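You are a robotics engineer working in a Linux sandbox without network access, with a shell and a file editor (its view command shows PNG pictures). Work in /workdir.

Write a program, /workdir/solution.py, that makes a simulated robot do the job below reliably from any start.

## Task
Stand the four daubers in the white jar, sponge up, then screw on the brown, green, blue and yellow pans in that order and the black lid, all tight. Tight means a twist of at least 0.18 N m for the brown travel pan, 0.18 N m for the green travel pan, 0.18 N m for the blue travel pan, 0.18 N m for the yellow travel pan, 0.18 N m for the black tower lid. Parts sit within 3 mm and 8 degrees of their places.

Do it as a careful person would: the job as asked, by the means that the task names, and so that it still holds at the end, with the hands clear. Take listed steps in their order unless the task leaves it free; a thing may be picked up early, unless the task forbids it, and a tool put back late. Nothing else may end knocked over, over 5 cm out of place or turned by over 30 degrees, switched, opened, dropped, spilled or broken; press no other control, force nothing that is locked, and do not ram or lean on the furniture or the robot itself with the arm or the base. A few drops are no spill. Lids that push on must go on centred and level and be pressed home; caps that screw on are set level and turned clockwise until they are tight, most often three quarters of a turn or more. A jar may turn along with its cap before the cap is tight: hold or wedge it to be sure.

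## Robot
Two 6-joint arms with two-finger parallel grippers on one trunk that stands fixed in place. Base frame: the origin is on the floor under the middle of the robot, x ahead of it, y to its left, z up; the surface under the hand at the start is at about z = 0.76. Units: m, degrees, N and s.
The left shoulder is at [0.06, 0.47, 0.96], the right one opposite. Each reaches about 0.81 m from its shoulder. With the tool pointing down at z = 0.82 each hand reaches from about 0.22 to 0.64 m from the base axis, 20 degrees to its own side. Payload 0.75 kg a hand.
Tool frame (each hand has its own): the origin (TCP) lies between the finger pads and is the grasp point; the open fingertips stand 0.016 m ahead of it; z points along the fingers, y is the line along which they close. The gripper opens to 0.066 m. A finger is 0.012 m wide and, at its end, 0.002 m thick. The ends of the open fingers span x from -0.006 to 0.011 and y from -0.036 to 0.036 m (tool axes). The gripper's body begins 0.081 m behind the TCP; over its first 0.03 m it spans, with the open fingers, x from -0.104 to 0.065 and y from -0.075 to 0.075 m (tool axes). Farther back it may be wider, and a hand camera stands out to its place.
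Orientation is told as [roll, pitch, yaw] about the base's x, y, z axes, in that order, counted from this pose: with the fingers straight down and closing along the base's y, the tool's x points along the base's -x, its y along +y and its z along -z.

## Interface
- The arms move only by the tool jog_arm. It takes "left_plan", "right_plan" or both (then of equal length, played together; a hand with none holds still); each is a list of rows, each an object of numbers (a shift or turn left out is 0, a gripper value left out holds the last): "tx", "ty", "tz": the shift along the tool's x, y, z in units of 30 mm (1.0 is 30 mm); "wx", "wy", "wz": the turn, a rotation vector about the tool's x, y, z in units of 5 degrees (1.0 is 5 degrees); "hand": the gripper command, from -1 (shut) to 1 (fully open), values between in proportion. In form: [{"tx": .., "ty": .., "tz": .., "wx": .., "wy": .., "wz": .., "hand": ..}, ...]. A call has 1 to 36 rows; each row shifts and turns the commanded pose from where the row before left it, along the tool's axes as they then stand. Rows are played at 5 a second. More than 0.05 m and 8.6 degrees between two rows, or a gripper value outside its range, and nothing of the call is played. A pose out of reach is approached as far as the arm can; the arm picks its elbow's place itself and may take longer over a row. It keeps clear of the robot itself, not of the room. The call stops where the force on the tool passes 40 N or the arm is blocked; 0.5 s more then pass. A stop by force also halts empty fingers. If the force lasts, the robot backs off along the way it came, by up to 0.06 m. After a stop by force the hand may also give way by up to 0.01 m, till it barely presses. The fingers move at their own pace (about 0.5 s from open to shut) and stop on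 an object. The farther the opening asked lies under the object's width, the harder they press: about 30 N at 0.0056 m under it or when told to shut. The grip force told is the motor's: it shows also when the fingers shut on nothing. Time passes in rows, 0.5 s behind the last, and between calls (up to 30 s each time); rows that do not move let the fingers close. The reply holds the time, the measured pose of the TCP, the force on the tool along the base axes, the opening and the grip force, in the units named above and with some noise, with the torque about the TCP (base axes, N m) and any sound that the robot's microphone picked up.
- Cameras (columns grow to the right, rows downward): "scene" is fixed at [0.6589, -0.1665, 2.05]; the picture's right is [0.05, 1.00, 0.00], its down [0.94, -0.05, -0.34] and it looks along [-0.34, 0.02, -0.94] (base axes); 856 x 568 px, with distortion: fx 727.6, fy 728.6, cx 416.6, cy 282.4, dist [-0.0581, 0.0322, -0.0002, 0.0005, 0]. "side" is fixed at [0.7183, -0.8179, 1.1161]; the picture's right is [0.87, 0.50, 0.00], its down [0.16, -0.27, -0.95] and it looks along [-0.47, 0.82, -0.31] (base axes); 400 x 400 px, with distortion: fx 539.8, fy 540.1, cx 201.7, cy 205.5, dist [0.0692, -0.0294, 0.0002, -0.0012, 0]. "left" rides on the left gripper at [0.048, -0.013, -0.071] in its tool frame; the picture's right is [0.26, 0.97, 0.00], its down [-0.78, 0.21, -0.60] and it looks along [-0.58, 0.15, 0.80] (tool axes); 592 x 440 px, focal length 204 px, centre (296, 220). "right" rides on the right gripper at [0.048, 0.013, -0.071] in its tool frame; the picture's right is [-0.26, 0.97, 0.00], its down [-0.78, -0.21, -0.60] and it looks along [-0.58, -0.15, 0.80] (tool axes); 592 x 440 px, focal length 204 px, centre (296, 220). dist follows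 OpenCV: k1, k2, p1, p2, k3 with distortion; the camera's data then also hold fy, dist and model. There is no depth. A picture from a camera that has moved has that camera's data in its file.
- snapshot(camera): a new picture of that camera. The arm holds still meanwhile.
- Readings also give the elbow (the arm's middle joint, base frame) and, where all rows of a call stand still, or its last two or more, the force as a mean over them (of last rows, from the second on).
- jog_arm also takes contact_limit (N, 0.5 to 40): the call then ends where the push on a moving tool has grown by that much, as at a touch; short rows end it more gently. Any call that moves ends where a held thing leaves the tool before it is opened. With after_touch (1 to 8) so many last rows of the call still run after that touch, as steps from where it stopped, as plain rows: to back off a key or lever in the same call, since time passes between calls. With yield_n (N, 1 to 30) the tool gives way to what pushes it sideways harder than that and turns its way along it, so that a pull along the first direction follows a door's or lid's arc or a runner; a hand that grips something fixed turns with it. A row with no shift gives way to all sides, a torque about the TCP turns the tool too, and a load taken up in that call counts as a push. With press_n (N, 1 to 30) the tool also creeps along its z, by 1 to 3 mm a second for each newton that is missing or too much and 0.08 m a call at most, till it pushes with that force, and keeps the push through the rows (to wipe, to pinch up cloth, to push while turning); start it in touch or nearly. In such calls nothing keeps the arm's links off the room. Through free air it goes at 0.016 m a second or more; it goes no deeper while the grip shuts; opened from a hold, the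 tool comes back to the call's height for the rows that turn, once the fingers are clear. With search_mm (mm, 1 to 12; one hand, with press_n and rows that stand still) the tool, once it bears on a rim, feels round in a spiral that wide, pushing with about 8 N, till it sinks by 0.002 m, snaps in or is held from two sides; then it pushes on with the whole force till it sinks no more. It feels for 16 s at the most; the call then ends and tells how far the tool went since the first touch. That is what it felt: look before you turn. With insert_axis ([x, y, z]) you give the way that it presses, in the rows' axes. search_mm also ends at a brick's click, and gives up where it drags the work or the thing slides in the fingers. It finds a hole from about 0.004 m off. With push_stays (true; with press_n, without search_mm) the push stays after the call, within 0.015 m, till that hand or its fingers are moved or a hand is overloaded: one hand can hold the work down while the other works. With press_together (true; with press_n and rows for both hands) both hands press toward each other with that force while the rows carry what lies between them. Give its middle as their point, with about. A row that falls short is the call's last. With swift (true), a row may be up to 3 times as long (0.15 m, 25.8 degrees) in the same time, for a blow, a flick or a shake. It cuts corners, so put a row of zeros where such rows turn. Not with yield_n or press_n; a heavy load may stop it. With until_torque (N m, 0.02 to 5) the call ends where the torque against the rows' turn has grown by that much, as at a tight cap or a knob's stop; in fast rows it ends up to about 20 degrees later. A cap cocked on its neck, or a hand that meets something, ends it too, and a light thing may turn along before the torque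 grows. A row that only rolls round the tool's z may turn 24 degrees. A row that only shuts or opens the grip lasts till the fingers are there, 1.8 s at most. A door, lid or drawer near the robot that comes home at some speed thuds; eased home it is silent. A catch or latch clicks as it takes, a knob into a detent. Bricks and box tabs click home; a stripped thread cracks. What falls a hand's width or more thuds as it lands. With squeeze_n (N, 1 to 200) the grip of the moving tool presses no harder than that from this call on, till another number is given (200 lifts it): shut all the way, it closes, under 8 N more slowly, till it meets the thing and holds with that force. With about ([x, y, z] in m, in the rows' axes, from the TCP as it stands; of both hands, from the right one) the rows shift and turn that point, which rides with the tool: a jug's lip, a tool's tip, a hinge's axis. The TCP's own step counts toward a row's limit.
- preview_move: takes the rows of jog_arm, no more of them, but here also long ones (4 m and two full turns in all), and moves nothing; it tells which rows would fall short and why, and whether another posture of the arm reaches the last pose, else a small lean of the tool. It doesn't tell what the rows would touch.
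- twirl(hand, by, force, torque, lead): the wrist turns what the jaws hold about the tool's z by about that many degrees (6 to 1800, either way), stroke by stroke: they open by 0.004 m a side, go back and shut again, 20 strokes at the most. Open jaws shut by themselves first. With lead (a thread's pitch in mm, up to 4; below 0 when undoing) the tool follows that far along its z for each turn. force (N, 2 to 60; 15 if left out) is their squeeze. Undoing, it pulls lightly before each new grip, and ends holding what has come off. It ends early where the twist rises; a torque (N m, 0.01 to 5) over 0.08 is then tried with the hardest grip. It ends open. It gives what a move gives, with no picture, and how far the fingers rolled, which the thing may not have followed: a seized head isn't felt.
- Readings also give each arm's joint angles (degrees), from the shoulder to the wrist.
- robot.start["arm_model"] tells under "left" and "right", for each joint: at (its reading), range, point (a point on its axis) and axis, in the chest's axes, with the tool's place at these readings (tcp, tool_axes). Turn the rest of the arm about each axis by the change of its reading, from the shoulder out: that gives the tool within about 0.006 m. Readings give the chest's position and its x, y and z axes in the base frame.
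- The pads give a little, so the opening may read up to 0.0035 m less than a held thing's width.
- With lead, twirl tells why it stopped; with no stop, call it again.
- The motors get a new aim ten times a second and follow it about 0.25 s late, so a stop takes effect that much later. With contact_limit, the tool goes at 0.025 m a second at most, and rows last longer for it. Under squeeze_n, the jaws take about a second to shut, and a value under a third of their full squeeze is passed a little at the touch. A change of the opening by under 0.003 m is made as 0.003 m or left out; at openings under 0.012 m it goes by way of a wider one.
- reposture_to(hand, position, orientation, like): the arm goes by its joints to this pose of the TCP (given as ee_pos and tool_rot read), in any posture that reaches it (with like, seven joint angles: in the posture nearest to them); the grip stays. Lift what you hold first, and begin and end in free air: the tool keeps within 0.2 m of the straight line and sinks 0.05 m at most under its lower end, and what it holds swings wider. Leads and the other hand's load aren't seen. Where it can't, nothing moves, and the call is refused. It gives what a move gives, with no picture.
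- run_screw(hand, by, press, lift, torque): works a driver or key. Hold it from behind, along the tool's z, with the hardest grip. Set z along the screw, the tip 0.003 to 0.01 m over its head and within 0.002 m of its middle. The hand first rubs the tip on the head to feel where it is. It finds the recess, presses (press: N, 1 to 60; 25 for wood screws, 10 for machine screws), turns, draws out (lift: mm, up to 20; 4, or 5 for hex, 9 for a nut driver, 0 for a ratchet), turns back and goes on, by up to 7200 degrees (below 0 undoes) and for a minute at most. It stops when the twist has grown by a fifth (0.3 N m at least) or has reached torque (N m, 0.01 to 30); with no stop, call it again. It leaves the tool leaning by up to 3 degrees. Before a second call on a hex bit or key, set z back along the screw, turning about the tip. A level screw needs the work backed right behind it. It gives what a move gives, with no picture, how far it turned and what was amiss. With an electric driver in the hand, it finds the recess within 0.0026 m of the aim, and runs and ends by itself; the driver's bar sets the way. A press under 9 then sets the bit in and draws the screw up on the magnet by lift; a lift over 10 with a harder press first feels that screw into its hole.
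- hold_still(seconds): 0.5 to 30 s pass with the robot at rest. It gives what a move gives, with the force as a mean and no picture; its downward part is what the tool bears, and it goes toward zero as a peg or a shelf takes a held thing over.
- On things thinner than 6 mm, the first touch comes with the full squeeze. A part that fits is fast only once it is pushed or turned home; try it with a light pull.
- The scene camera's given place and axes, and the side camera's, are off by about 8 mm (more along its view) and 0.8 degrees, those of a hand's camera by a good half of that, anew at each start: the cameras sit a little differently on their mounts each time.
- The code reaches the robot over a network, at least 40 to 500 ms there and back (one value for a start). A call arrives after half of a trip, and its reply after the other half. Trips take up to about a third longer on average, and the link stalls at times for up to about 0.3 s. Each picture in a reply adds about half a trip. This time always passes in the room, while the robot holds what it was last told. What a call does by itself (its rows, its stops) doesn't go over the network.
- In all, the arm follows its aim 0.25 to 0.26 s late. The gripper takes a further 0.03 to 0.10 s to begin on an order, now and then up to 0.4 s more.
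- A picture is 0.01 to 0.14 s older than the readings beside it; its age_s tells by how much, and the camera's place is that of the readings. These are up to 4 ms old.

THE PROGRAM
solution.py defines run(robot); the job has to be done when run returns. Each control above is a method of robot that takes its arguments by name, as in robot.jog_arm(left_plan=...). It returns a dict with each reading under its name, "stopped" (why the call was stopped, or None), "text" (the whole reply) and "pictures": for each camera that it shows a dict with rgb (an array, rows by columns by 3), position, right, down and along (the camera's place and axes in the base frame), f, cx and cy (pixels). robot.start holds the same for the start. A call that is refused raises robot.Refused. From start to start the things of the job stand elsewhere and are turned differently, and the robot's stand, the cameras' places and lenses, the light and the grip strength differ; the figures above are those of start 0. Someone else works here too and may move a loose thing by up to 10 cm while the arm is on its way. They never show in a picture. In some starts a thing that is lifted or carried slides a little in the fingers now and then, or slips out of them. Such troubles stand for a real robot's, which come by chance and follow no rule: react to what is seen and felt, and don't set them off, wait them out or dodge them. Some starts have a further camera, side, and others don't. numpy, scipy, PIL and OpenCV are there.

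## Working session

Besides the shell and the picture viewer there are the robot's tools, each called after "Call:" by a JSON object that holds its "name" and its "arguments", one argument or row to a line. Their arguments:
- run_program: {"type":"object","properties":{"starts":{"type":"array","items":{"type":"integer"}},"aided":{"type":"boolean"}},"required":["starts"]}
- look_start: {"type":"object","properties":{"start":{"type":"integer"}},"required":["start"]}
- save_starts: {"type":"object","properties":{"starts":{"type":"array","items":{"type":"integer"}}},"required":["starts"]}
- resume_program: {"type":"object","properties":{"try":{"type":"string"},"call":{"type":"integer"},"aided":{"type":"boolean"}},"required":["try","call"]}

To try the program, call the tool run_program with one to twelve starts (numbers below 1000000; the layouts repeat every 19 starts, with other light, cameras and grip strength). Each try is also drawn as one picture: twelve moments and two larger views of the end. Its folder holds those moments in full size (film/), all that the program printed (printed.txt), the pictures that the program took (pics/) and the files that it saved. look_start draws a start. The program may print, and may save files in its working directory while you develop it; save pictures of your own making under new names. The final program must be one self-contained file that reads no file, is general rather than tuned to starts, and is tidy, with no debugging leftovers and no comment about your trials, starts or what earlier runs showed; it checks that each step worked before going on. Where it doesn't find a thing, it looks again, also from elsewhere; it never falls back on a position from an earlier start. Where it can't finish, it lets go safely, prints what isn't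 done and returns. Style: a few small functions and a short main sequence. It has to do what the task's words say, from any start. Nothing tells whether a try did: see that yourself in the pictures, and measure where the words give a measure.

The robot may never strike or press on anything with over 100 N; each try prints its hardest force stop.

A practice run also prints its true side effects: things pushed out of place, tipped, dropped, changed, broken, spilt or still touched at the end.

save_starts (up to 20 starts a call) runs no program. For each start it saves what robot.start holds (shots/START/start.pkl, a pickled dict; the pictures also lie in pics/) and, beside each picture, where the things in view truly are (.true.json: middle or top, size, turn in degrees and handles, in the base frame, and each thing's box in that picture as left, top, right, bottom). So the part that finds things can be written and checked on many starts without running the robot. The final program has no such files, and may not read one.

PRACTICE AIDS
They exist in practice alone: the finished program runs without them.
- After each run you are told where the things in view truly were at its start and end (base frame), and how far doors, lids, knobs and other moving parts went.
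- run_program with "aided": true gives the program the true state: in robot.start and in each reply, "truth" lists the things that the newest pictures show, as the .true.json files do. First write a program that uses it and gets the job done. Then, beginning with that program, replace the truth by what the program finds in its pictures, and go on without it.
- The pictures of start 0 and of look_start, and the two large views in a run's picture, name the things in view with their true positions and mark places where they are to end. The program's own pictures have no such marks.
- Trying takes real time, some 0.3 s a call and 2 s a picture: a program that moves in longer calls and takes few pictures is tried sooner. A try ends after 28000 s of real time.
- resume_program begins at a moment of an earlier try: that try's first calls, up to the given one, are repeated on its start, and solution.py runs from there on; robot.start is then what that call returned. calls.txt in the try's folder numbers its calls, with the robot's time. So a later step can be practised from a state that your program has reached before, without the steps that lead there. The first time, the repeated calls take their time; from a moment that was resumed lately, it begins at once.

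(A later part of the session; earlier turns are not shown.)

View /workdir/runs/064_start312/film.png

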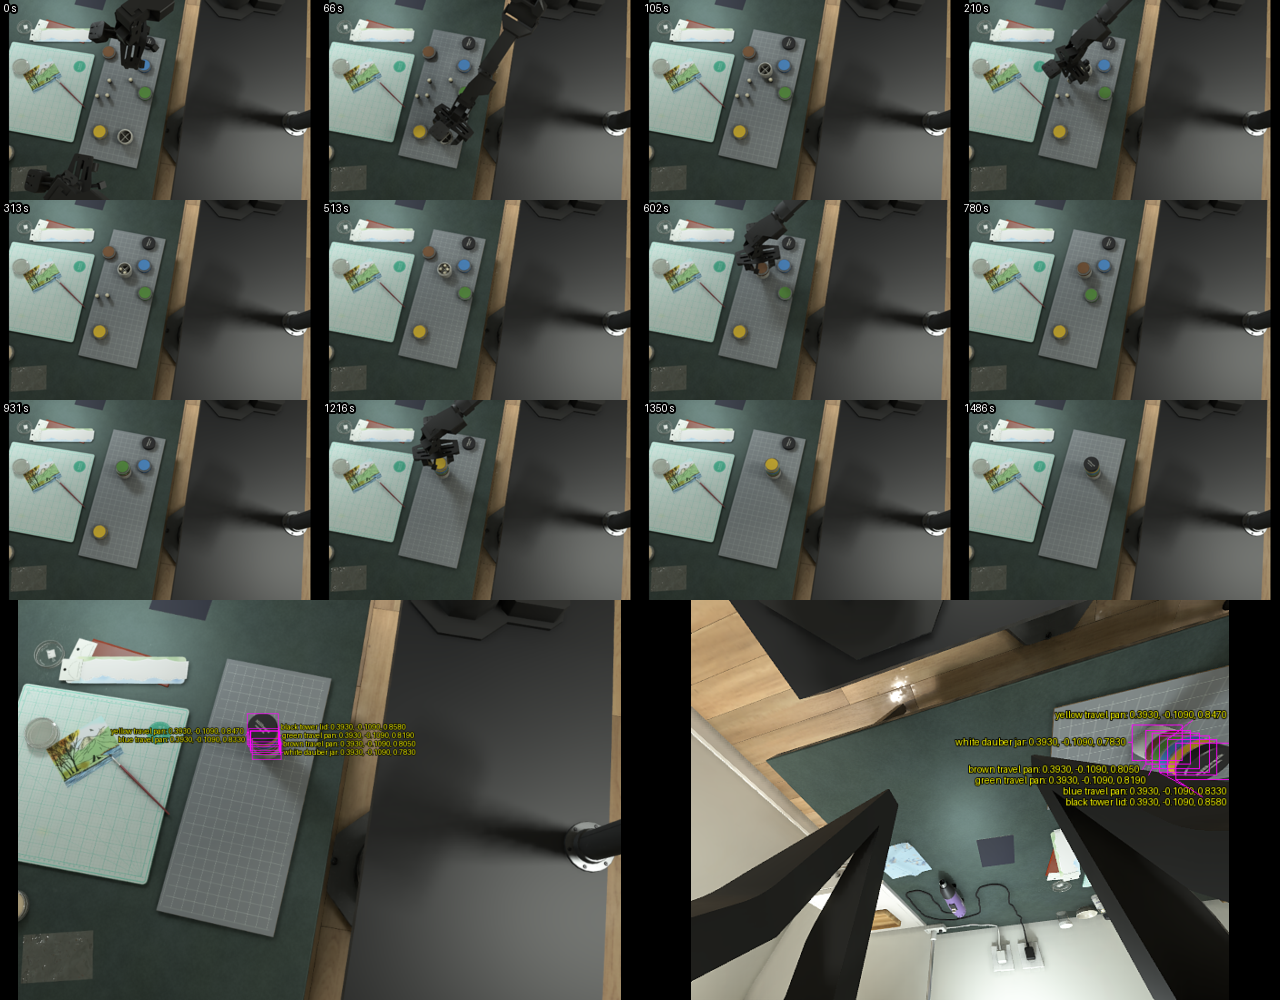

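```bash
cd /workdir; sed -n 1,420p solution.py
```

```text
"""Stand four daubers in a jar, then screw four pans and a lid onto it, all tight.

The right hand builds. The left hand holds the jar while a cap is tightened, brings what lies out of the right
one's reach, and turns over a cap that is upside down. The grid on the board tells where each camera truly is.
"""
import collections
import contextlib
import copy
import functools
import itertools

import cv2
import numpy as np
from scipy.optimize import least_squares
from scipy.spatial.transform import Rotation

# ---------------------------------------------------------------- geometry
# All places are kept in the board's frame: origin in the middle of its top face, axes near the base's.

UP = np.array([0.0, 0.0, 1.0])
DOWNWARD = np.diag([-1.0, 1.0, -1.0])
BOARD_TOP, BOARD_THICK, BOARD_HALF = 0.766, 0.006, np.array([0.11, 0.26])
PITCH, GRID_FIRST = 0.02, np.array([-0.095, -0.25])


def turn(vector):
    return Rotation.from_rotvec(vector).as_matrix()


def turn_of(matrix):
    return Rotation.from_matrix(matrix).as_rotvec()


def yaw(degrees):
    return turn(UP * np.radians(degrees))


def norm(v):
    return float(np.linalg.norm(v))


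def unit(v):
    return v / np.linalg.norm(v, axis=-1, keepdims=True)


def frame(rotation, place):
    pose = np.eye(4)
    pose[:3, :3], pose[:3, 3] = rotation, place
    return pose


def upright(place):
    return frame(np.eye(3), place)


def inverse(pose):
    return frame(pose[:3, :3].T, -pose[:3, :3].T @ pose[:3, 3])


def carry(pose, points):
    return np.asarray(points) @ pose[:3, :3].T + pose[:3, 3]


def nudged(pose, change):
    """The pose turned about its own origin by change[:3] and shifted by change[3:]."""
    return frame(turn(change[:3]) @ pose[:3, :3], pose[:3, 3] + change[3:])


def gauss_newton(residual, start, steps=3, delta=1e-5):
    x = np.array(start, float)
    for _ in range(steps):
        r = residual(x)
        jacobian = np.stack([(residual(x + delta * e) - r) / delta for e in np.eye(len(x))], 1)
        x -= np.linalg.lstsq(jacobian, r, rcond=None)[0]
    return x, jacobian


class View:
    """A picture, freed of distortion, with the pose of its camera."""

    def __init__(self, picture):
        self.f, self.centre = picture["f"], np.array([picture["cx"], picture["cy"]]) - 0.5
        rgb = np.asarray(picture["rgb"])
        if picture.get("dist") is not None:
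            lens = np.array([[self.f, 0, self.centre[0]], [0, picture["fy"], self.centre[1]], [0, 0, 1]])
            plain = lens.copy()
            plain[1, 1] = self.f
            maps = cv2.initUndistortRectifyMap(lens, np.array(picture["dist"], float), None, plain,
                                               rgb.shape[1::-1], cv2.CV_32F)
            rgb = cv2.remap(rgb, *maps, cv2.INTER_CUBIC, borderMode=cv2.BORDER_REPLICATE)
        self.rgb = rgb.astype(np.float32)
        axes = np.stack([picture[k] for k in ("right", "down", "along")], 1)
        self.told = frame(Rotation.from_matrix(axes).as_matrix(), picture["position"])
        self.pose = self.told
        self.free = np.ones(rgb.shape[:2], bool)

    def project(self, points):
        p = carry(inverse(self.pose), points)
        return p[..., :2] / np.maximum(p[..., 2:], 1e-3) * self.f + self.centre

    def rays(self, pixels):
        p = (np.asarray(pixels, float) - self.centre) / self.f
        return np.concatenate([p, np.ones_like(p[..., :1])], -1)

    def on_plane(self, pixels, height):
        rays = self.rays(pixels) @ self.pose[:3, :3].T
        return self.pose[:3, 3] + rays * (height - self.pose[2, 3]) / np.minimum(rays[..., 2:], -1e-6)

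    def sample(self, pixels, image=None):
        image = self.rgb if image is None else image
        flat = np.asarray(pixels, np.float32).reshape(-1, 2)
        padded = np.pad(flat, ((0, 256 - len(flat) % 256), (0, 0))).reshape(-1, 256, 2)
        values = cv2.remap(image, padded, None, cv2.INTER_LINEAR, borderMode=cv2.BORDER_REPLICATE)
        return values.reshape((-1,) + image.shape[2:])[:len(flat)].reshape(pixels.shape[:-1] + image.shape[2:])

    def shows(self, pixels):
        """Whether these pixels are in the picture and not behind a finger."""
        p = np.round(pixels).astype(int)
        rows, columns = self.free.shape
        inside = (p[..., 0] > 2) & (p[..., 0] < columns - 3) & (p[..., 1] > 2) & (p[..., 1] < rows - 3)
        return inside & self.free[np.clip(p[..., 1], 0, rows - 1), np.clip(p[..., 0], 0, columns - 1)]


# ---------------------------------------------------------------- the board's grid tells where a camera is

def ridge_points(view):
    """Pixels on thin bright lines, and the direction of the line at each."""
    grey = np.log(cv2.GaussianBlur(view.rgb.mean(2), (0, 0), 1.2) + 12)
    gx, gy, xx, xy, yy = (cv2.Sobel(grey, cv2.CV_32F, i, j) / (8 if i + j == 1 else 4)
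                          for i, j in ((1, 0), (0, 1), (2, 0), (1, 1), (0, 2)))
    gap = np.hypot((xx - yy) / 2, xy)
    bend = (xx + yy) / 2 - gap
    angle = 0.5 * np.arctan2(2 * xy, xx - yy)
    nx, ny = -np.sin(angle), np.cos(angle)
    shift = -(gx * nx + gy * ny) / np.minimum(bend, -1e-6)
    keep = (bend < -0.005) & (gap > -0.25 * bend) & (np.abs(shift) < 0.55) & view.free
    rows, columns = np.nonzero(keep)
    normal = np.stack([nx[keep], ny[keep]], 1)
    pixels = np.stack([columns, rows], 1) + normal * shift[keep][:, None]
    one, other = view.sample(pixels[None] + np.array([3, -3])[:, None, None] * normal, grey)
    even = np.abs(one - other) < 1.2 * (grey[keep] - (one + other) / 2)
    even &= view.shows(pixels) & (grey[keep] > np.log(45))
    return pixels[even], (normal[:, ::-1] * [1, -1])[even]


def line_misses(view, pose, rays, family, lines):
    """Distance in pixels from each ray to its grid line (family 0: x is constant, 1: y is)."""
    normals = np.zeros_like(rays)
    normals[np.arange(len(rays)), family] = pose[2, 3]
    normals[:, 2] = lines - pose[:3, 3][family]
    normals = normals @ pose[:3, :3]
    return view.f * (normals * rays).sum(1) / np.hypot(normals[:, 0], normals[:, 1])


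def square_up(view, pixels, along, rough):
    """Each point's family of lines, or -1. A rough pose is first turned till the lines run along the axes."""
    rays, start, change = view.rays(pixels), view.pose, np.zeros(3)

    def skews(x):
        axes = (turn(x) @ start[:3, :3])[[1, 0]]
        towards = unit(axes[:, None, :2] - rays[:, :2] * axes[:, None, 2:])
        return towards[..., 0] * along[:, 1] - towards[..., 1] * along[:, 0]

    for width in (0.15, 0.1, 0.07, 0.05) if rough else ():
        off = np.abs(skews(change))
        family, index = off.argmin(0), np.arange(len(pixels))
        weight = 1 / (1 + (off.min(0) / width) ** 2) / np.sqrt(len(pixels))
        change, _ = gauss_newton(lambda x: np.r_[weight * skews(x)[family, index], 0.02 * x], change, 2)
    view.pose = nudged(start, np.r_[change, 0, 0, 0])
    off = np.abs(skews(change))
    return np.where(off.min(0) < 0.2, off.argmin(0), -1)


def match_pitch(view, pixels, family):
    """Raise or lower and shift the view's pose till the lines fall on the grid."""
    spots = view.on_plane(pixels, 0)[:, :2]
    values, middle = spots[np.arange(len(spots)), family], np.median(spots, 0)
    weight = np.exp(-((spots - middle) ** 2).sum(1) / (2 * 0.08 ** 2))
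    height = view.pose[2, 3]
    scales = 1 + np.linspace(-1, 1, 81) * min(0.3, 0.03 / height)
    waves = weight * np.exp(2j * np.pi / PITCH * scales[:, None] * (values - middle[family]))
    sums = np.stack([waves[:, family == k].sum(1) for k in (0, 1)], 1)
    best = np.argmax(np.abs(sums).sum(1))
    place = view.pose[:3, 3]
    scaled = middle + scales[best] * (place[:2] - middle)
    scaled += GRID_FIRST - middle - np.angle(sums[best]) * PITCH / (2 * np.pi)
    scaled -= np.round((scaled - place[:2]) / PITCH) * PITCH
    view.pose = frame(view.pose[:3, :3], np.r_[scaled, height * scales[best]])


def fit_lines(view, pixels, family):
    """Fit the pose to the nearest grid lines; gives the points that lie on one and the pose's spread."""
    rays, index = view.rays(pixels), np.arange(len(pixels))
    for width, radius in ((2.5, 0.06), (2.0, 0.09), (1.5, 0.14), (1.0, 0.3), (0.7, 1.0), (0.6, 1.0)):
        spots = view.on_plane(pixels, 0)[:, :2]
        first, start = GRID_FIRST[family], view.pose
        lines = first + np.round((spots[index, family] - first) / PITCH) * PITCH
        miss = line_misses(view, start, rays, family, lines)
        weight = np.exp(-((spots - np.median(spots, 0)) ** 2).sum(1) / (2 * radius ** 2)) / (1 + (miss / width) ** 2)
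        change, jacobian = gauss_newton(lambda x: np.r_[
            weight * line_misses(view, nudged(start, x), rays, family, lines), x * [30, 30, 30, 200, 200, 200]],
            np.zeros(6), 2)
        view.pose = nudged(start, change)
    return np.abs(miss) < 0.7, np.sqrt(np.diag(np.linalg.inv(jacobian.T @ jacobian)))


def fit_grid(view, margin):
    """Correct view.pose by the grid, up to whole squares; tells whether enough of the grid was seen."""
    start = view.pose
    pixels, along = ridge_points(view)
    spots = view.on_plane(pixels, 0)
    square = view.f * PITCH * start[2, 3] / ((spots - start[:3, 3]) ** 2).sum(1)
    keep = (np.abs(spots[:, :2]) < BOARD_HALF + margin).all(1) & (square > 6)
    pixels, along = pixels[keep], along[keep]
    for rough in ((False, True) if margin < 0.01 else (True,)):
        view.pose = start
        if len(pixels) < 150:
            break
        family = square_up(view, pixels, along, rough)
        if min((family == 0).sum(), (family == 1).sum()) < 50:
            continue
        if rough:
            match_pitch(view, pixels[family >= 0], family[family >= 0])
        on_line, spread = fit_lines(view, pixels[family >= 0], family[family >= 0])
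        drift = np.median(view.on_plane(pixels, 0) - spots[keep], 0)[:2]
        view.pose[:2, 3] -= np.round(drift / PITCH) * PITCH
        counts = np.bincount(family[family >= 0][on_line], minlength=2)
        if on_line.mean() > 0.5 and counts.min() > 40 and spread[:3].max() < 0.008 and spread[3:].max() < 0.004:
            return True
    view.pose = start
    return False


def board_outline():
    """Points along the board's edge and the outward direction at each."""
    places, normals = [], []
    for axis, count in ((0, 40), (1, 24)):
        for sign in (-1, 1):
            spots = np.zeros((count, 3))
            spots[:, axis] = sign * BOARD_HALF[axis]
            spots[:, 1 - axis] = np.linspace(-0.97, 0.97, count) * BOARD_HALF[1 - axis]
            places.append(spots)
            normals.append(np.tile(np.eye(3)[axis] * sign, (count, 1)))
    return np.vstack(places), np.vstack(normals)


def outline_score(view, shifts, degrees=0.0):
    """How much brighter it is inside the board's outline than outside, for each shift of that outline."""
    places, normals = np.array(board_outline()) @ yaw(degrees).T
    places = places + np.c_[shifts, np.zeros(len(shifts))][:, None]
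    inner, outer = (view.project(places + sign * 0.0045 * normals) for sign in (-1, 1))
    image = np.log(cv2.GaussianBlur(view.rgb[..., 0], (0, 0), 1.0) + 10)
    rise = np.clip(view.sample(inner, image) - view.sample(outer, image), -0.2, 0.5)
    return (rise * (view.shows(inner) & view.shows(outer))).mean(1)


def lattice(xs, ys):
    return np.stack(np.meshgrid(xs, ys, indexing="ij"), -1).reshape(-1, 2)


def fit_board(view):
    """Correct a rough view.pose by the grid and by the board's outline; tells whether that worked."""
    if not fit_grid(view, 0.03):
        return False
    shifts = lattice(np.arange(-3, 4), np.arange(-3, 4)) * PITCH
    scores = outline_score(view, shifts)
    view.pose[:2, 3] -= shifts[scores.argmax()]
    best, second = np.sort(scores)[:-3:-1]
    return best - second > 0.015 and fit_grid(view, 0.005)


def find_board(view):
    """The board's pose in the base frame, from a view of the whole table; None if it isn't seen."""
    view.pose = nudged(view.told, np.r_[0, 0, 0, 0, 0, -BOARD_TOP])
    shifts = lattice(np.arange(0.2, 0.6, 0.006), np.arange(-0.35, 0.35, 0.006))
    scores = {degrees: outline_score(view, shifts, degrees) for degrees in np.arange(-14, 15, 2)}
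    degrees = max(scores, key=lambda d: scores[d].max())
    board = frame(yaw(degrees), np.r_[shifts[scores[degrees].argmax()], BOARD_TOP])
    view.pose = inverse(board) @ view.told
    if scores[degrees].max() < 0.12:
        return None
    fit_outline(view)
    return board


def find_edges(view, image, pixels, normals, reach, falls=0.0):
    """The steepest rise of the image near each pixel along its normal, and how steep. A fall counts by that share."""
    offsets = np.arange(-reach - 1.5, reach + 1.6, 0.5)
    rise = 2 * np.gradient(view.sample(pixels[:, None] + offsets[:, None] * normals[:, None], image), axis=1)
    slope = np.maximum(np.maximum(rise, -falls * rise), 1e-3)
    peak = offsets[(slope * np.exp(-(offsets / (1.2 * reach)) ** 2) * (np.abs(offsets) <= reach)).argmax(1)]
    weight = slope ** 3 * (np.abs(offsets - peak[:, None]) <= 1.5)
    return pixels + (weight @ offsets / weight.sum(1))[:, None] * normals, slope[offsets == peak[:, None]]


def fit_outline(view):
    """Correct a far camera's pose by the board's edges."""
    (places, outward), start, change = board_outline(), view.pose, np.zeros(6)
    image = cv2.GaussianBlur(view.rgb[..., 0], (0, 0), 1.2)
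    normals = unit(view.project(places - 0.001 * outward) - view.project(places))

    def seen(x):
        view.pose = nudged(start, x)
        return view.project(places)

    for reach in (14, 10, 6, 3):
        found, slope = find_edges(view, image, seen(change), normals, reach)
        for width in (reach / 2, reach / 4, reach / 8):
            weight = np.minimum(1, slope / 5) / np.sqrt(1 + (((seen(change) - found) * normals).sum(1) / width) ** 2)
            change, _ = gauss_newton(
                lambda x: np.r_[weight * ((seen(x) - found) * normals).sum(1), x / 0.01], change, 1)
    seen(change)


# ---------------------------------------------------------------- the arms

JOINTS = [0, 1, 3, 4, 5, 6]
LIMITS = np.radians([[-165, -95, 22, -165, 14, -171], [165, 66, 165, 165, 120, 171]])
FRICTION = np.radians([0.23, 0.65, 0.42, 0.09, 0.07, 0.2])
TIP = np.array([0, 0, 0.02])
MOUNTS = {"left": frame(turn([-0.5437, -0.4185, 1.2641]), [0.04829, -0.01288, -0.07107]),
          "right": frame(turn([-0.4483, -0.5821, 1.7592]), [0.04805, 0.0129, -0.07119])}
FINGER = np.array([[13.2, 11.8, -8], [8.8, 0, 16], [-1.6, 0, 16], [-16.1, 3.9, -25]]) / 1000


class Chain:
    """Forward and inverse kinematics of one arm, in the base frame."""

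    def __init__(self, model, chest):
        self.at = np.radians(model["at"])[JOINTS]
        self.points = np.array(model["point"])[JOINTS] + chest
        self.axes = unit(np.array(model["axis"])[JOINTS])
        axes = Rotation.from_matrix(np.array(model["tool_axes"]).T).as_matrix()
        self.tool = frame(axes, np.array(model["tcp"]) + chest)
        upper, fore, self.hand = np.linalg.norm(np.diff([*self.points[[1, 2, 4]], self.tool[:3, 3]], axis=0), axis=1)
        self.reach = upper + fore

    def forward(self, angles):
        """The tool's pose, and how it turns and shifts with each joint."""
        pose, axes, points = np.eye(4), [], []
        turns = turn(self.axes * (angles - self.at)[:, None])
        for axis, point, rotation in zip(self.axes, self.points, turns):
            axes.append(pose[:3, :3] @ axis)
            points.append(carry(pose, point))
            pose = pose @ frame(rotation, point - rotation @ point)
        pose = pose @ self.tool
        return pose, np.c_[axes, np.cross(axes, pose[:3, 3] - np.array(points))].T

    def solve(self, goal, angles):
        """Joint angles near the given ones for this tool pose, or None."""
        for _ in range(40):
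            pose, jacobian = self.forward(angles)
            miss = np.r_[turn_of(goal[:3, :3] @ pose[:3, :3].T), goal[:3, 3] - pose[:3, 3]]
            if norm(miss) < 1e-6:
                return angles
            step = np.linalg.solve(jacobian.T @ jacobian + 1e-6 * np.eye(6), jacobian.T @ miss)
            angles = angles + step * min(1, 0.4 / np.abs(step).max())
        return None


def read_pose(reply, side):
    rotation = Rotation.from_euler("xyz", reply[side + "_tool_rot"], degrees=True).as_matrix()
    return frame(rotation @ DOWNWARD, reply[side + "_ee_pos"])


def rows_between(a, b):
    """The row from one pose to the next; halved where it would be too long."""
    step = inverse(a) @ b
    values = np.r_[step[:3, 3] / 0.03, np.degrees(turn_of(step[:3, :3])) / 5]
    if max(norm(values[:3]), norm(values[3:])) > 1.65:
        middle = nudged(a, change_between(a, b) / 2)
        return rows_between(a, middle) + rows_between(middle, b)
    return [dict(zip(("tx", "ty", "tz", "wx", "wy", "wz"), values.tolist()))]


def change_between(a, b):
    return np.r_[turn_of(b[:3, :3] @ a[:3, :3].T), b[:3, 3] - a[:3, 3]]


def eased(rows):
    """Shares of a way that takes so many rows at full pace, starting and ending gently."""
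    count = int(np.ceil(rows)) + 2
    pace = np.minimum(1, np.minimum((np.arange(count) + 1) / 2, (count - np.arange(count)) ** 2 / 9))
    return np.cumsum(pace) / pace.sum()


def finger_outlines(side, opening):
    """The edges of both fingers as the hand's camera sees them, in the tool's frame."""
    sign = 1 if side == "right" else -1
    return [(FINGER + [0, opening / 2, 0]) * [1, s * sign, 1] for s in (1, -1)]


def fit_mount(views, side, opening):
    """The camera's pose in the tool's frame, from the open fingers' edges in a few pictures; or None."""
    view = copy.copy(views[0])
    grey = cv2.GaussianBlur(np.max([v.rgb.mean(2) for v in views], 0), (0, 0), 0.9)
    edges = [(a + (b - a) * share, (b - a) * np.sign(a[1])) for outline in finger_outlines(side, opening)
             for a, b in zip(outline, outline[1:]) for share in np.linspace(0.15, 0.85, 12)]
    points, along = np.array(edges).transpose(1, 0, 2)
    view.pose = mount = MOUNTS[side]
    normals = unit(view.project(points + along * 1e-3) - view.project(points))[:, ::-1] * [-1, 1]
    shifts = np.array(list(itertools.product(np.arange(-0.016, 0.0161, 0.001), repeat=3)))
    pixels, image = view.project(points - shifts[:, None]), np.log(cv2.GaussianBlur(grey, (0, 0), 1.2) + 8)
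    steps = view.sample(pixels + 3 * normals, image) - view.sample(pixels - 3 * normals, image)
    change = np.r_[0, 0, 0, shifts[np.clip(steps, -0.3, 0.6).mean(1).argmax()]]

    def seen(x):
        view.pose = nudged(mount, x)
        return view.project(points)

    for reach in (5, 3.5, 3):
        offsets = np.linspace(-reach, reach, 33)
        values = view.sample(seen(change)[:, None] + offsets[:, None] * normals[:, None], grey)
        slope = np.maximum(np.gradient(values, axis=1), 1e-3) ** 3
        found = seen(change) + (slope @ offsets / slope.sum(1))[:, None] * normals
        clear = values[:, -1] > 1.5 * values[:, 0] + 8
        fit = least_squares(lambda x: np.r_[((seen(x) - found) * normals).sum(1) * clear / 0.6,
                                            x / np.repeat([0.005, 0.005], 3)], change, loss="soft_l1", x_scale=0.001)
        change = fit.x
    good = clear & (np.abs(fit.fun[:-6]) < 1)
```

```bash
cd /workdir; ls runs/064_start312; cat runs/064_start312/printed.txt; ls; ls dev | head -100; cat NOTES* dev/NOTES* 2>/dev/null | head -100
```

```text
calls.txt
film
film.png
pics
printed.txt
solution.py
Tight: brown, turned with 0.55 N m against 0.37 N m in the holding hand.
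Trouble: the green has slipped in the fingers
Tight: green, turned with 0.62 N m against 0.48 N m in the holding hand.
Tight: blue, turned with 0.56 N m against 0.39 N m in the holding hand.
Tight: yellow, turned with 0.69 N m against 0.52 N m in the holding hand.
Tight: lid, turned with 0.63 N m against 0.53 N m in the holding hand.
The daubers are in the jar, and the pans and the lid are on and tight.
dev
pics
runs
shots
solution.py
start0
__pycache__
bak43
bak44
bak50
bak60
bak_solution_050.py
bak_solution_060.py
bench.py
bench2.py
build.py
check_final.py
dbg.py
dset.py
e1.py
e2.py
e3.py
e4.py
e5.py
e6.py
e7.py
e8.py
exp.py
head.txt
hook_flip.txt
logrobot.py
mkset.py
p1_geom.py
p2_arm.py
p2_arm_correct.bak
p2_arm_trim.bak
p3_parts.py
p4_find.py
p5_plan.py
p6_handle.py
p7_job.py
scene_poses.pkl
show.py
solution_044.py
st.sh
sub.py
t1.py
t10.py
t11.py
t12.py
t13.py
t14.py
t15.py
t16.py
t17.py
t18.py
t19.py
t2.py
t20.py
t21.py
t22.py
t23.py
t24.py
t25.py
t26.py
t27.py
t28.py
t29.py
t3.py
t30.py
t31.py
t32.py
t33.py
t34.py
t35.py
t36.py
t37.py
t38.py
t39.py
t4.py
t40.py
t41.py
t42.py
t43.py
t44.py
t45.py
t46.py
t47.py
t48.py
t49.py
t5.py
t50.py
t51.py
t52.py
t53.py
t54.py
t55.py
t56.py
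t57.py
t58.py
t59.py
t6.py
t60.py
t61.py
t62.py
t63.py
```

```bash
cd /workdir; sed -n 420,800p solution.py
```

```text
    good = clear & (np.abs(fit.fun[:-6]) < 1)
    return nudged(mount, change) if good.reshape(6, -1).mean(1).min() > 0.4 else None


class Trouble(Exception):
    """A step did not work out."""


class Arm:
    """One arm, steered in the board's frame. Each look at the grid improves its calibration."""

    def __init__(self, robot, side):
        self.robot, self.side, self.sign = robot, side, 1 if side == "left" else -1
        self.chain = Chain(robot.start["arm_model"][side], np.array(robot.start["chest position"]))
        self.base, self.mount = upright(-UP * BOARD_TOP), MOUNTS[side]
        self.errors, self.looks, self.rest = np.zeros(12), [], np.zeros(6)
        self.slack, self.landings = np.zeros(6), 0
        self.load, self.release, self.failed_grips = None, 0.066, []
        self.read(robot.start)

    def read(self, reply):
        angles = np.radians(reply[self.side + "_joint angles"])[JOINTS]
        solved = self.chain.solve(read_pose(reply, self.side), angles)
        self.reply, self.angles = reply, angles if solved is None else solved
        self.opening = reply[self.side + "_gripper_width"]

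    def model(self, angles, errors):
        """The tool's true pose for these joint readings."""
        return nudged(np.eye(4), errors[6:]) @ self.base @ self.chain.forward(angles + errors[:6])[0]

    @property
    def pose(self):
        return nudged(self.model(self.angles, self.errors), self.rest)

    @property
    def stand(self):
        """The pose of the robot's base, as calibrated so far."""
        return nudged(np.eye(4), self.errors[6:]) @ self.base

    def solve(self, goal, near):
        """The joint readings at which the tool truly has this pose, or None."""
        angles = self.chain.solve(inverse(self.stand) @ nudged(goal, -self.rest), near + self.errors[:6])
        return None if angles is None else angles - self.errors[:6]

    @property
    def shoulder(self):
        return carry(self.stand, self.chain.points[1])

    def spare_reach(self, goal):
        return self.chain.reach - norm(carry(goal, -UP * self.chain.hand) - self.shoulder)

    def posture(self, goal):
        """Joint readings for this pose with the wrist bent downward and each joint well in its range, or None."""
        if self.spare_reach(goal) < 0:
            return None
        way = goal[:3, 3] - self.shoulder
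        angles = self.solve(goal, np.r_[-self.sign * np.arctan2(way[1], way[0]), np.radians([20, 70, 0, 70, 0])])
        if angles is None:
            return None
        if angles[4] < 0:
            angles = angles * [1, 1, 1, 1, -1, 1] + [0, 0, 0, np.pi, 0, np.pi]
        angles = (angles + np.pi) % (2 * np.pi) - np.pi
        return angles if ((angles > LIMITS[0]) & (angles < LIMITS[1])).all() else None

    def route(self, goal, stride=0.035, swing=7.0):
        """Joint readings along the straight way to the goal."""
        start = self.pose
        bend = norm(change_between(start, goal)[:3])
        end = self.solve(goal, self.angles) if bend < 0.1 else self.posture(goal)
        if end is None:
            raise Trouble("a pose is out of reach")
        shift, sweep = goal[:3, 3] - start[:3, 3], np.abs(end - self.angles)[3:].max()
        way = [self.angles]
        for share in eased(max(norm(shift) / stride, np.degrees(max(bend, sweep)) / swing)):
            angles = self.angles + share * (end - self.angles)
            rotation = turn(self.rest[:3]) @ self.model(angles, self.errors)[:3, :3]
            way.append(self.solve(frame(rotation, start[:3, 3] + share * shift), angles))
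            if way[-1] is None:
                raise Trouble("a way is out of reach")
        return way

    def jog(self, rows, **options):
        for i in range(0, len(rows), 36):
            try:
                self.read(self.robot.jog_arm(**{self.side + "_plan": rows[i:i + 36]}, **options))
            except self.robot.Refused as refusal:
                raise Trouble(str(refusal))
            if self.reply["stopped"] or "press_n" in options:
                self.slack, self.landings = np.zeros(6), 0
            if self.reply["stopped"]:
                raise Trouble(self.reply["stopped"])

    def follow(self, way):
        """Lead the joints along this way. Each aim runs ahead by the joint's friction, and is eased at the end.

        Where the arm lands is partly chance, so the sag is taken as a running mean of the last landings.
        """
        aims, lead = [way[0] + self.slack], self.slack
        for a, b in zip(way, way[1:]):
            moving = (np.abs(b - a) > 2e-4) | (np.abs(way[-1] - a) > 5e-4) & (np.sign(b - a) == np.sign(way[-1] - a))
            lead = np.where(moving, np.sign(b - a) * FRICTION, lead)
            aims.append(b + lead)
        poses = [self.chain.forward(aim)[0] for aim in aims + [aims[-1], aims[-1], way[-1]]]
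        self.jog([row for a, b in zip(poses, poses[1:]) for row in rows_between(a, b)])
        self.landings = 1 if np.abs(way[-1] - way[0])[:5].max() > 0.2 else min(self.landings + 1, 2.5)
        self.slack = (way[-1] - self.angles) * (1 - 1 / self.landings)

    def miss(self, goal):
        """The way, in the tool's axes, from the fingertips to where the goal has them."""
        return carry(inverse(self.pose) @ goal, TIP) - TIP

    def trim(self, miss):
        """Shift the fingertips sideways by the wrist alone, which sticks less than the large joints."""
        pose, jacobian = self.chain.forward(self.angles)
        shifts = pose[:3, :3].T @ (jacobian[3:] + np.cross(jacobian[:3].T, pose[:3, :3] @ TIP).T)
        step = np.linalg.solve(shifts[:2, 3:5], miss[:2])
        self.follow([self.angles, self.angles + np.r_[0, 0, 0, np.clip(step, -0.02, 0.02), 0]])

    def move(self, goal, within=0.012, stride=0.035):
        """Go straight to the goal, and correct till the fingertips are that near (along the tool, or 1.6 mm)."""
        self.follow(self.route(goal, stride))
        for attempt in range(8):
            miss, bend = self.miss(goal), norm(change_between(self.pose, goal)[:3])
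            deep_enough = abs(miss[2]) < max(within, 0.0016) and bend < max(0.03, 5 * within)
            bearing = self.reply[self.side + "_contact_force"][2] > 16
            if deep_enough and norm(miss[:2]) < within:
                break
            if deep_enough and norm(miss[:2]) < 0.003:
                self.trim(miss)
            elif bearing or attempt > 1 and norm(miss) > max(within, 0.01):
                raise Trouble("the %s arm is held up" % self.side)
            else:
                self.follow(self.route(goal, stride))

    def grip(self, opening, **options):
        self.jog([{"hand": float(np.clip(opening / 0.033 - 1, -1, 1))}, {}, {}], **options)

    def snapshot(self):
        self.read(self.robot.hold_still(seconds=0.5))
        view = View(self.robot.snapshot(camera=self.side)["pictures"][self.side])
        self.place_view(view)
        return view

    def place_view(self, view):
        """Give the view its expected pose, and mask the fingers in it."""
        hidden, view.pose = np.zeros(view.free.shape, np.uint8), self.mount
        for outline in finger_outlines(self.side, self.opening):
            outer, tip, heel, inner = view.project(outline)
            corners = [tip + 12 * (outer - tip), tip, heel, heel + 5 * (inner - heel)]
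            corners.append([corners[0][0], corners[3][1]])
            cv2.fillPoly(hidden, [np.round(corners).astype(np.int32)], 1)
        view.free, view.pose = cv2.dilate(hidden, np.ones((7, 7))) == 0, self.pose @ self.mount

    def look(self):
        """A picture with its camera's pose corrected by the grid, where that is in view."""
        view = self.snapshot()
        expected = view.pose
        if fit_grid(view, 0.005) and norm((view.pose - expected)[:3, 3]) < 0.008:
            self.learn(view)
        else:
            view.pose = expected
        return view

    def learn(self, view):
        seen = view.pose @ inverse(self.mount)
        self.looks = [(angles, pose) for angles, pose in self.looks if norm(angles - self.angles) > 0.06][-24:]
        self.looks.append((self.angles, seen))
        scale = np.repeat([0.002, 0.0005], 3)
        doubt = np.r_[[0.01] * 3, [0.05] * 3, 0.005, 0.005, 0.02, [0.02] * 3]

        def misses(x):
            return np.array([change_between(self.model(angles, x), pose) / scale for angles, pose in self.looks])

        weight = 1 / np.sqrt(1 + (misses(self.errors) ** 2).mean(1, keepdims=True) / 9 * (len(self.looks) > 4))
        self.errors, _ = gauss_newton(lambda x: np.r_[(weight * misses(x)).ravel(), x / doubt], self.errors, 2)
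        self.rest = change_between(self.model(self.angles, self.errors), seen)


# ---------------------------------------------------------------- the parts
# Each is a turned shape with its foot at the origin: corners of its profile (radius and height in mm), and for
# each face between two corners how strongly it stands out from the board in the part's own tone.

PANS = ["brown", "green", "blue", "yellow"]
PAN = [(0, 0, 0), (26.5, 0, 0), (27.1, 2.3, 1), (27.1, 12.4, 0), (27, 13.5, 0), (24.2, 13.5, 0), (24.2, 18.55, 0),
       (22.05, 18.55, 1), (0, 18.55, 0)]
UPTURNED_PAN = [(0, 0, 0), (24.2, 0, 0), (24.2, 5.05, 0), (27, 5.05, 0), (27.1, 6.15, 1), (27.1, 16.25, 0),
                (26.5, 18.55, 0), (24.7, 18.55, 0), (24.7, 12.3, 0), (22.4, 12.3, 0.6), (0, 12.3, 0)]
SPONGE = [(7.25, 18.9, 1), (7.25, 24.2, 1), (4.6, 28, 1), (0, 28, 0)]
PROFILES = {
    "jar": [(0, 0, 1), (27.05, 1.2, 1), (27.05, 28.7, 1), (24.2, 28.7, 1), (24.2, 34, 1), (22.2, 34, 0.6),
            (22.2, 4.8, -1), (0, 4.8, 0)],
    "lid": [(0, 0, -1), (26.9, 0.1, -1), (26.9, 12.3, -1), (25.6, 13.7, -1), (0, 13.7, 0)],
    "dauber": [(0, 0, -1), (7, 0.5, -1), (7, 18.9, 1)] + SPONGE,
    "sponge": [(0, 0, 0), (7, 0.5, 0), (7, 18.9, 1)] + SPONGE,
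    "upturned lid": [(0, 0, -1), (25.6, 0.1, -1), (26.9, 1.4, -1), (26.9, 13.7, -1), (0, 13.7, 0)],
    **{colour: PAN for colour in PANS}, **{"upturned " + colour: UPTURNED_PAN for colour in PANS}}
TONES = {"jar": [1, 0, 0], "lid": [0.2, 0.6, 0.2], "dauber": [0, 1, 0], "brown": [1, -0.5, -0.5],
         "green": [-0.4, 1, -0.6], "blue": [-0.8, 0, 0.8], "yellow": [0.5, 0.5, -1], "sponge": [1, 1, -2]}

# How far a fit may turn (about x, y, z) and shift a part from the pose that it starts with.
RESTING = np.array([0.005, 0.005, 0.1, 0.02, 0.02, 0.0002])
SLID = np.array([0.005, 0.005, 0.005, 0.003, 0.003, 0.002])
HELD = np.array([0.03, 0.03, 0.03, 0.003, 0.003, 0.0007])
FREE = np.array([0.1, 0.1, 0.1, 0.02, 0.02, 0.005])


def name(kind):
    """The part's name, whichever way up it is."""
    return kind.split()[-1]


def other_way_up(kind):
    return "upturned " + kind if kind == name(kind) else name(kind)


def profile(kind):
    return np.array(PROFILES[kind], float) * [0.001, 0.001, 1]


def height(kind):
    return profile(kind)[:, 1].max()


def radius(kind):
    return profile(kind)[:, 0].max()


class Part(collections.namedtuple("Part", "kind pose level")):
    """A loose part, or the tower by its top part, whose foot is then level above the jar's."""

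    @property
    def foot(self):
        return carry(self.pose, -UP * self.level)

    @property
    def top(self):
        return carry(self.pose, UP * height(self.kind))

    @property
    def tilt(self):
        return np.degrees(np.arccos(min(self.pose[2, 2], 1)))

    def at(self, pose):
        return self._replace(pose=pose)


def first_face(kind, eye, rays):
    """Distance along each ray (in the part's frame) to the first face it meets, and that face's level; else 0."""
    corners = profile(kind)
    (r0, z0, level), (r1, z1, _) = corners[:-1].T, corners[1:].T
    z1 = np.where(z1 == z0, z1 + 1e-6, z1)
    slope, rays = (r1 - r0) / (z1 - z0), rays[..., None, :]
    start, rate = r0 + slope * (eye[2] - z0), slope * rays[..., 2]
    a, b = (rays[..., :2] ** 2).sum(-1) - rate ** 2, rays[..., :2] @ eye[:2] - start * rate
    square = b ** 2 - a * (eye[:2] @ eye[:2] - start ** 2)
    hits = (-b + np.array([1, -1]).reshape((2,) + (1,) * b.ndim) * np.sqrt(np.maximum(square, 0))) / a
    share = (eye[2] + hits * rays[..., 2] - z0) / (z1 - z0)
    hits = np.where((square > 0) & (share >= 0) & (share <= 1), hits, np.inf).min(0)
    return hits.min(-1), np.where(np.isfinite(hits.min(-1)), level[hits.argmin(-1)], 0)


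def outline(kind, view, pose):
    """Points of the part (in its frame) that show as an edge, and there the way in the picture to the higher tone."""
    corners, eye = profile(kind), carry(inverse(pose), view.pose[:3, 3])
    angles = np.linspace(0, 2 * np.pi, 72 if radius(kind) > 0.01 else 28, endpoint=False)
    around = np.stack([np.cos(angles), np.sin(angles), 0 * angles], 1)
    points = [r * around + z * UP for r, z, _ in corners[1:-1]]
    along = [np.cross(UP, around)] * len(points)
    for (r0, z0, _), (r1, z1, _) in zip(corners, corners[1:]):
        if r0 == r1 and z1 - z0 > 0.004 and norm(eye[:2]) > r0:
            heights = np.arange(z0 + 0.001, z1, 0.002)[:, None]
            for angle in np.arctan2(eye[1], eye[0]) + np.array([1, -1]) * np.arccos(r0 / norm(eye[:2])):
                points.append(r0 * np.array([np.cos(angle), np.sin(angle), 0]) + heights * UP)
                along.append(UP + 0 * heights)
    points, along = np.vstack(points), np.vstack(along)
    pixels = view.project(carry(pose, points))
    normals = unit(view.project(carry(pose, points + along * 1e-4)) - pixels)[:, ::-1] * [1, -1]
    rays = view.rays(pixels + np.array([0.1, -0.1, 1.5, -1.5])[:, None, None] * normals)
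    _, levels = first_face(kind, eye, rays @ (pose[:3, :3].T @ view.pose[:3, :3]).T)
    step, wide = levels[0] - levels[1], levels[2] - levels[3]
    distance, _ = first_face(kind, eye, points - eye)
    keep = (np.abs(step) > 0.3) & (step * wide > 0) & (distance > 0.995)
    return points[keep], (normals * np.sign(step)[:, None])[keep]


def tone(view, kind):
    """The picture in the part's own tone. A sponge is often shaded, so it goes by its pale hue alone."""
    rgb = view.rgb
    if kind == "sponge":
        rgb = 100 * np.log(cv2.GaussianBlur(rgb, (0, 0), 0.7).clip(0) + 25)
        rgb[np.ptp(rgb, axis=2) > 55] = 0
    return cv2.GaussianBlur(rgb @ np.float32(TONES[name(kind)]), (0, 0), 0.7)


def fit_part(kind, view, pose, doubt, reaches=(6, 4, 2.5, 2)):
    """Fit the part's tilt and place to its edges. Gives the pose and the share of its edges that were found."""
    image, change = tone(view, kind), np.zeros(6)
    for reach in reaches:
        points, normals = outline(kind, view, nudged(pose, change))
        pixels = view.project(carry(nudged(pose, change), points))
        shown = view.shows(pixels)
        if shown.sum() < (7 if kind == "sponge" else 12):
            return pose, 0.0
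        points, normals = points[shown], normals[shown]
        found, slope = find_edges(view, image, pixels[shown], normals, reach, 0.6 if name(kind) == "lid" else 0)

        def misses(x):
            return ((view.project(carry(nudged(pose, x), points)) - found) * normals).sum(1)

        clear = np.minimum(1, slope / 3)
        for width in (reach / 2, reach / 4):
            weight = clear / np.sqrt(1 + (misses(change) / width) ** 2)
            change, _ = gauss_newton(lambda x: np.r_[weight * misses(x), x / doubt], change, 1)
    close = max(0.8, 0.0007 * view.f / norm((view.pose - pose)[:3, 3]))
    return nudged(pose, change), float(np.mean(clear * (np.abs(misses(change)) < close)))


def divider_angle(view, jar, level=0.0256):
    """The turn, in degrees about the jar's axis, of the bright cross that divides it, and how clearly it shows."""
    angles = np.radians(np.arange(0, 360, 1.0))
    spokes = np.stack([np.cos(angles), np.sin(angles), 0 * angles], 1)[:, None]
    points = spokes * np.linspace(0.005, 0.019, 12)[:, None] + level * UP
    beside = np.cross(UP, spokes) * 0.0022
    pixels = view.project(carry(jar, [points, points + beside, points - beside]))
    on, one, other = view.sample(pixels, tone(view, "jar"))
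    ridge = np.clip(np.log((on + 10) / (np.maximum(one, other) + 10)), -0.2, 0.5).reshape(4, 90, -1).mean((0, 2))
    return float(ridge.argmax()), float(ridge.max())


# ---------------------------------------------------------------- finding the parts
# Colours are told against the board's grey: log brightness, log red over green and log blue over green.

COLOURS = {"jar": (0.3, 0.045, -0.045), "dauber": (0.2, 0.075, -0.145), "lid": (-0.8, 0.045, 0.01),
           "brown": (-0.3, 0.34, -0.33), "green": (-0.32, -0.38, -0.68), "blue": (0.05, -0.44, 0.34),
           "yellow": (-0.08, 0.22, -1.1), "body": (-1.05, 0.03, 0.02), "upturned lid": (-0.9, 0.03, 0.01),
           "upturned brown": (-0.11, 0.13, -0.11), "upturned green": (-0.11, -0.15, -0.27),
           "upturned blue": (0.04, -0.16, 0.17), "upturned yellow": (0.15, 0.14, -0.44)}
SPREADS = {"jar": (0.15, 0.05, 0.05), "dauber": (0.5, 0.055, 0.055), "lid": (0.25, 0.08, 0.08),
           "body": (0.3, 0.1, 0.1), "upturned lid": (0.3, 0.08, 0.08),
           **{pan: (0.35, 0.1, 0.13) for pan in PANS}, **{"upturned " + pan: (0.3, 0.045, 0.055) for pan in PANS}}
RINGS = {"jar": (21.5, 25.5, 31, 37), "dauber": (0, 4.6, 9.5, 13), "lid": (0, 25, 31, 38)}
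PAN_RINGS = (0, 20, 25, 32)
AREA, CELL = np.array([0.21, 0.38]), 0.0015


def at_height(spots, level):
    return np.concatenate([spots, np.full(spots.shape[:-1] + (1,), level)], -1)


def circle(out, step):
    """Points so far out from the z axis, one every so many degrees."""
    return np.array([yaw(degrees)[:, 0] for degrees in range(0, 360, step)]) * out


@functools.lru_cache(maxsize=8)
def likeness(view, kind):
    """For each pixel, from 0 to 1, how much it has the part's colour."""
    pixels = view.project(at_height(lattice(np.arange(-0.1, 0.1, 0.007), np.arange(-0.25, 0.25, 0.007)), 0))
    board = view.sample(pixels[view.shows(pixels)] if view.shows(pixels).sum() > 20 else pixels)
    colourful = np.ptp(np.log(board + 8), axis=1)
    board = board[colourful <= max(0.25, np.percentile(colourful, 20))]
    grey = np.median(board[board.mean(1) >= np.percentile(board.mean(1), 35)], 0)
    ratio = np.log((cv2.GaussianBlur(view.rgb, (0, 0), 0.8).clip(0) + 8) / (grey + 8))
    colour = np.stack([ratio.mean(2), ratio[..., 0] - ratio[..., 1], ratio[..., 2] - ratio[..., 1]], 2)
    off = (colour - COLOURS[kind]) / SPREADS[kind]
    return np.float32(np.exp(-(off ** 2).sum(2) / 2) * view.free)


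def spot_tops(view, kind, level, count):
    """The likeliest places of the part's top at this height, each with a score."""
    xs, ys = (np.arange(-half, half, CELL) for half in AREA)
    spots = at_height(lattice(xs, ys), level).reshape(len(xs), len(ys), 3)
    pixels = view.project(spots)
    image = view.sample(pixels, likeness(view, kind)) * np.float32(view.shows(pixels))
    out = np.hypot(*np.mgrid[-26:27, -26:27]) * CELL * 1000
    a, b, c, d = RINGS.get(name(kind), PAN_RINGS)
    inner, outer = (out >= a) & (out <= b), (out >= c) & (out <= d)
    score = cv2.filter2D(image, -1, np.float32(inner / inner.sum() - outer / outer.sum()))
    peaks = (score == cv2.dilate(score, np.ones((int(b / 1.5) * 2 + 1,) * 2))) & (score > 0.15)
    return sorted(zip(score[peaks], spots[peaks]), key=lambda peak: -peak[0])[:count]
```

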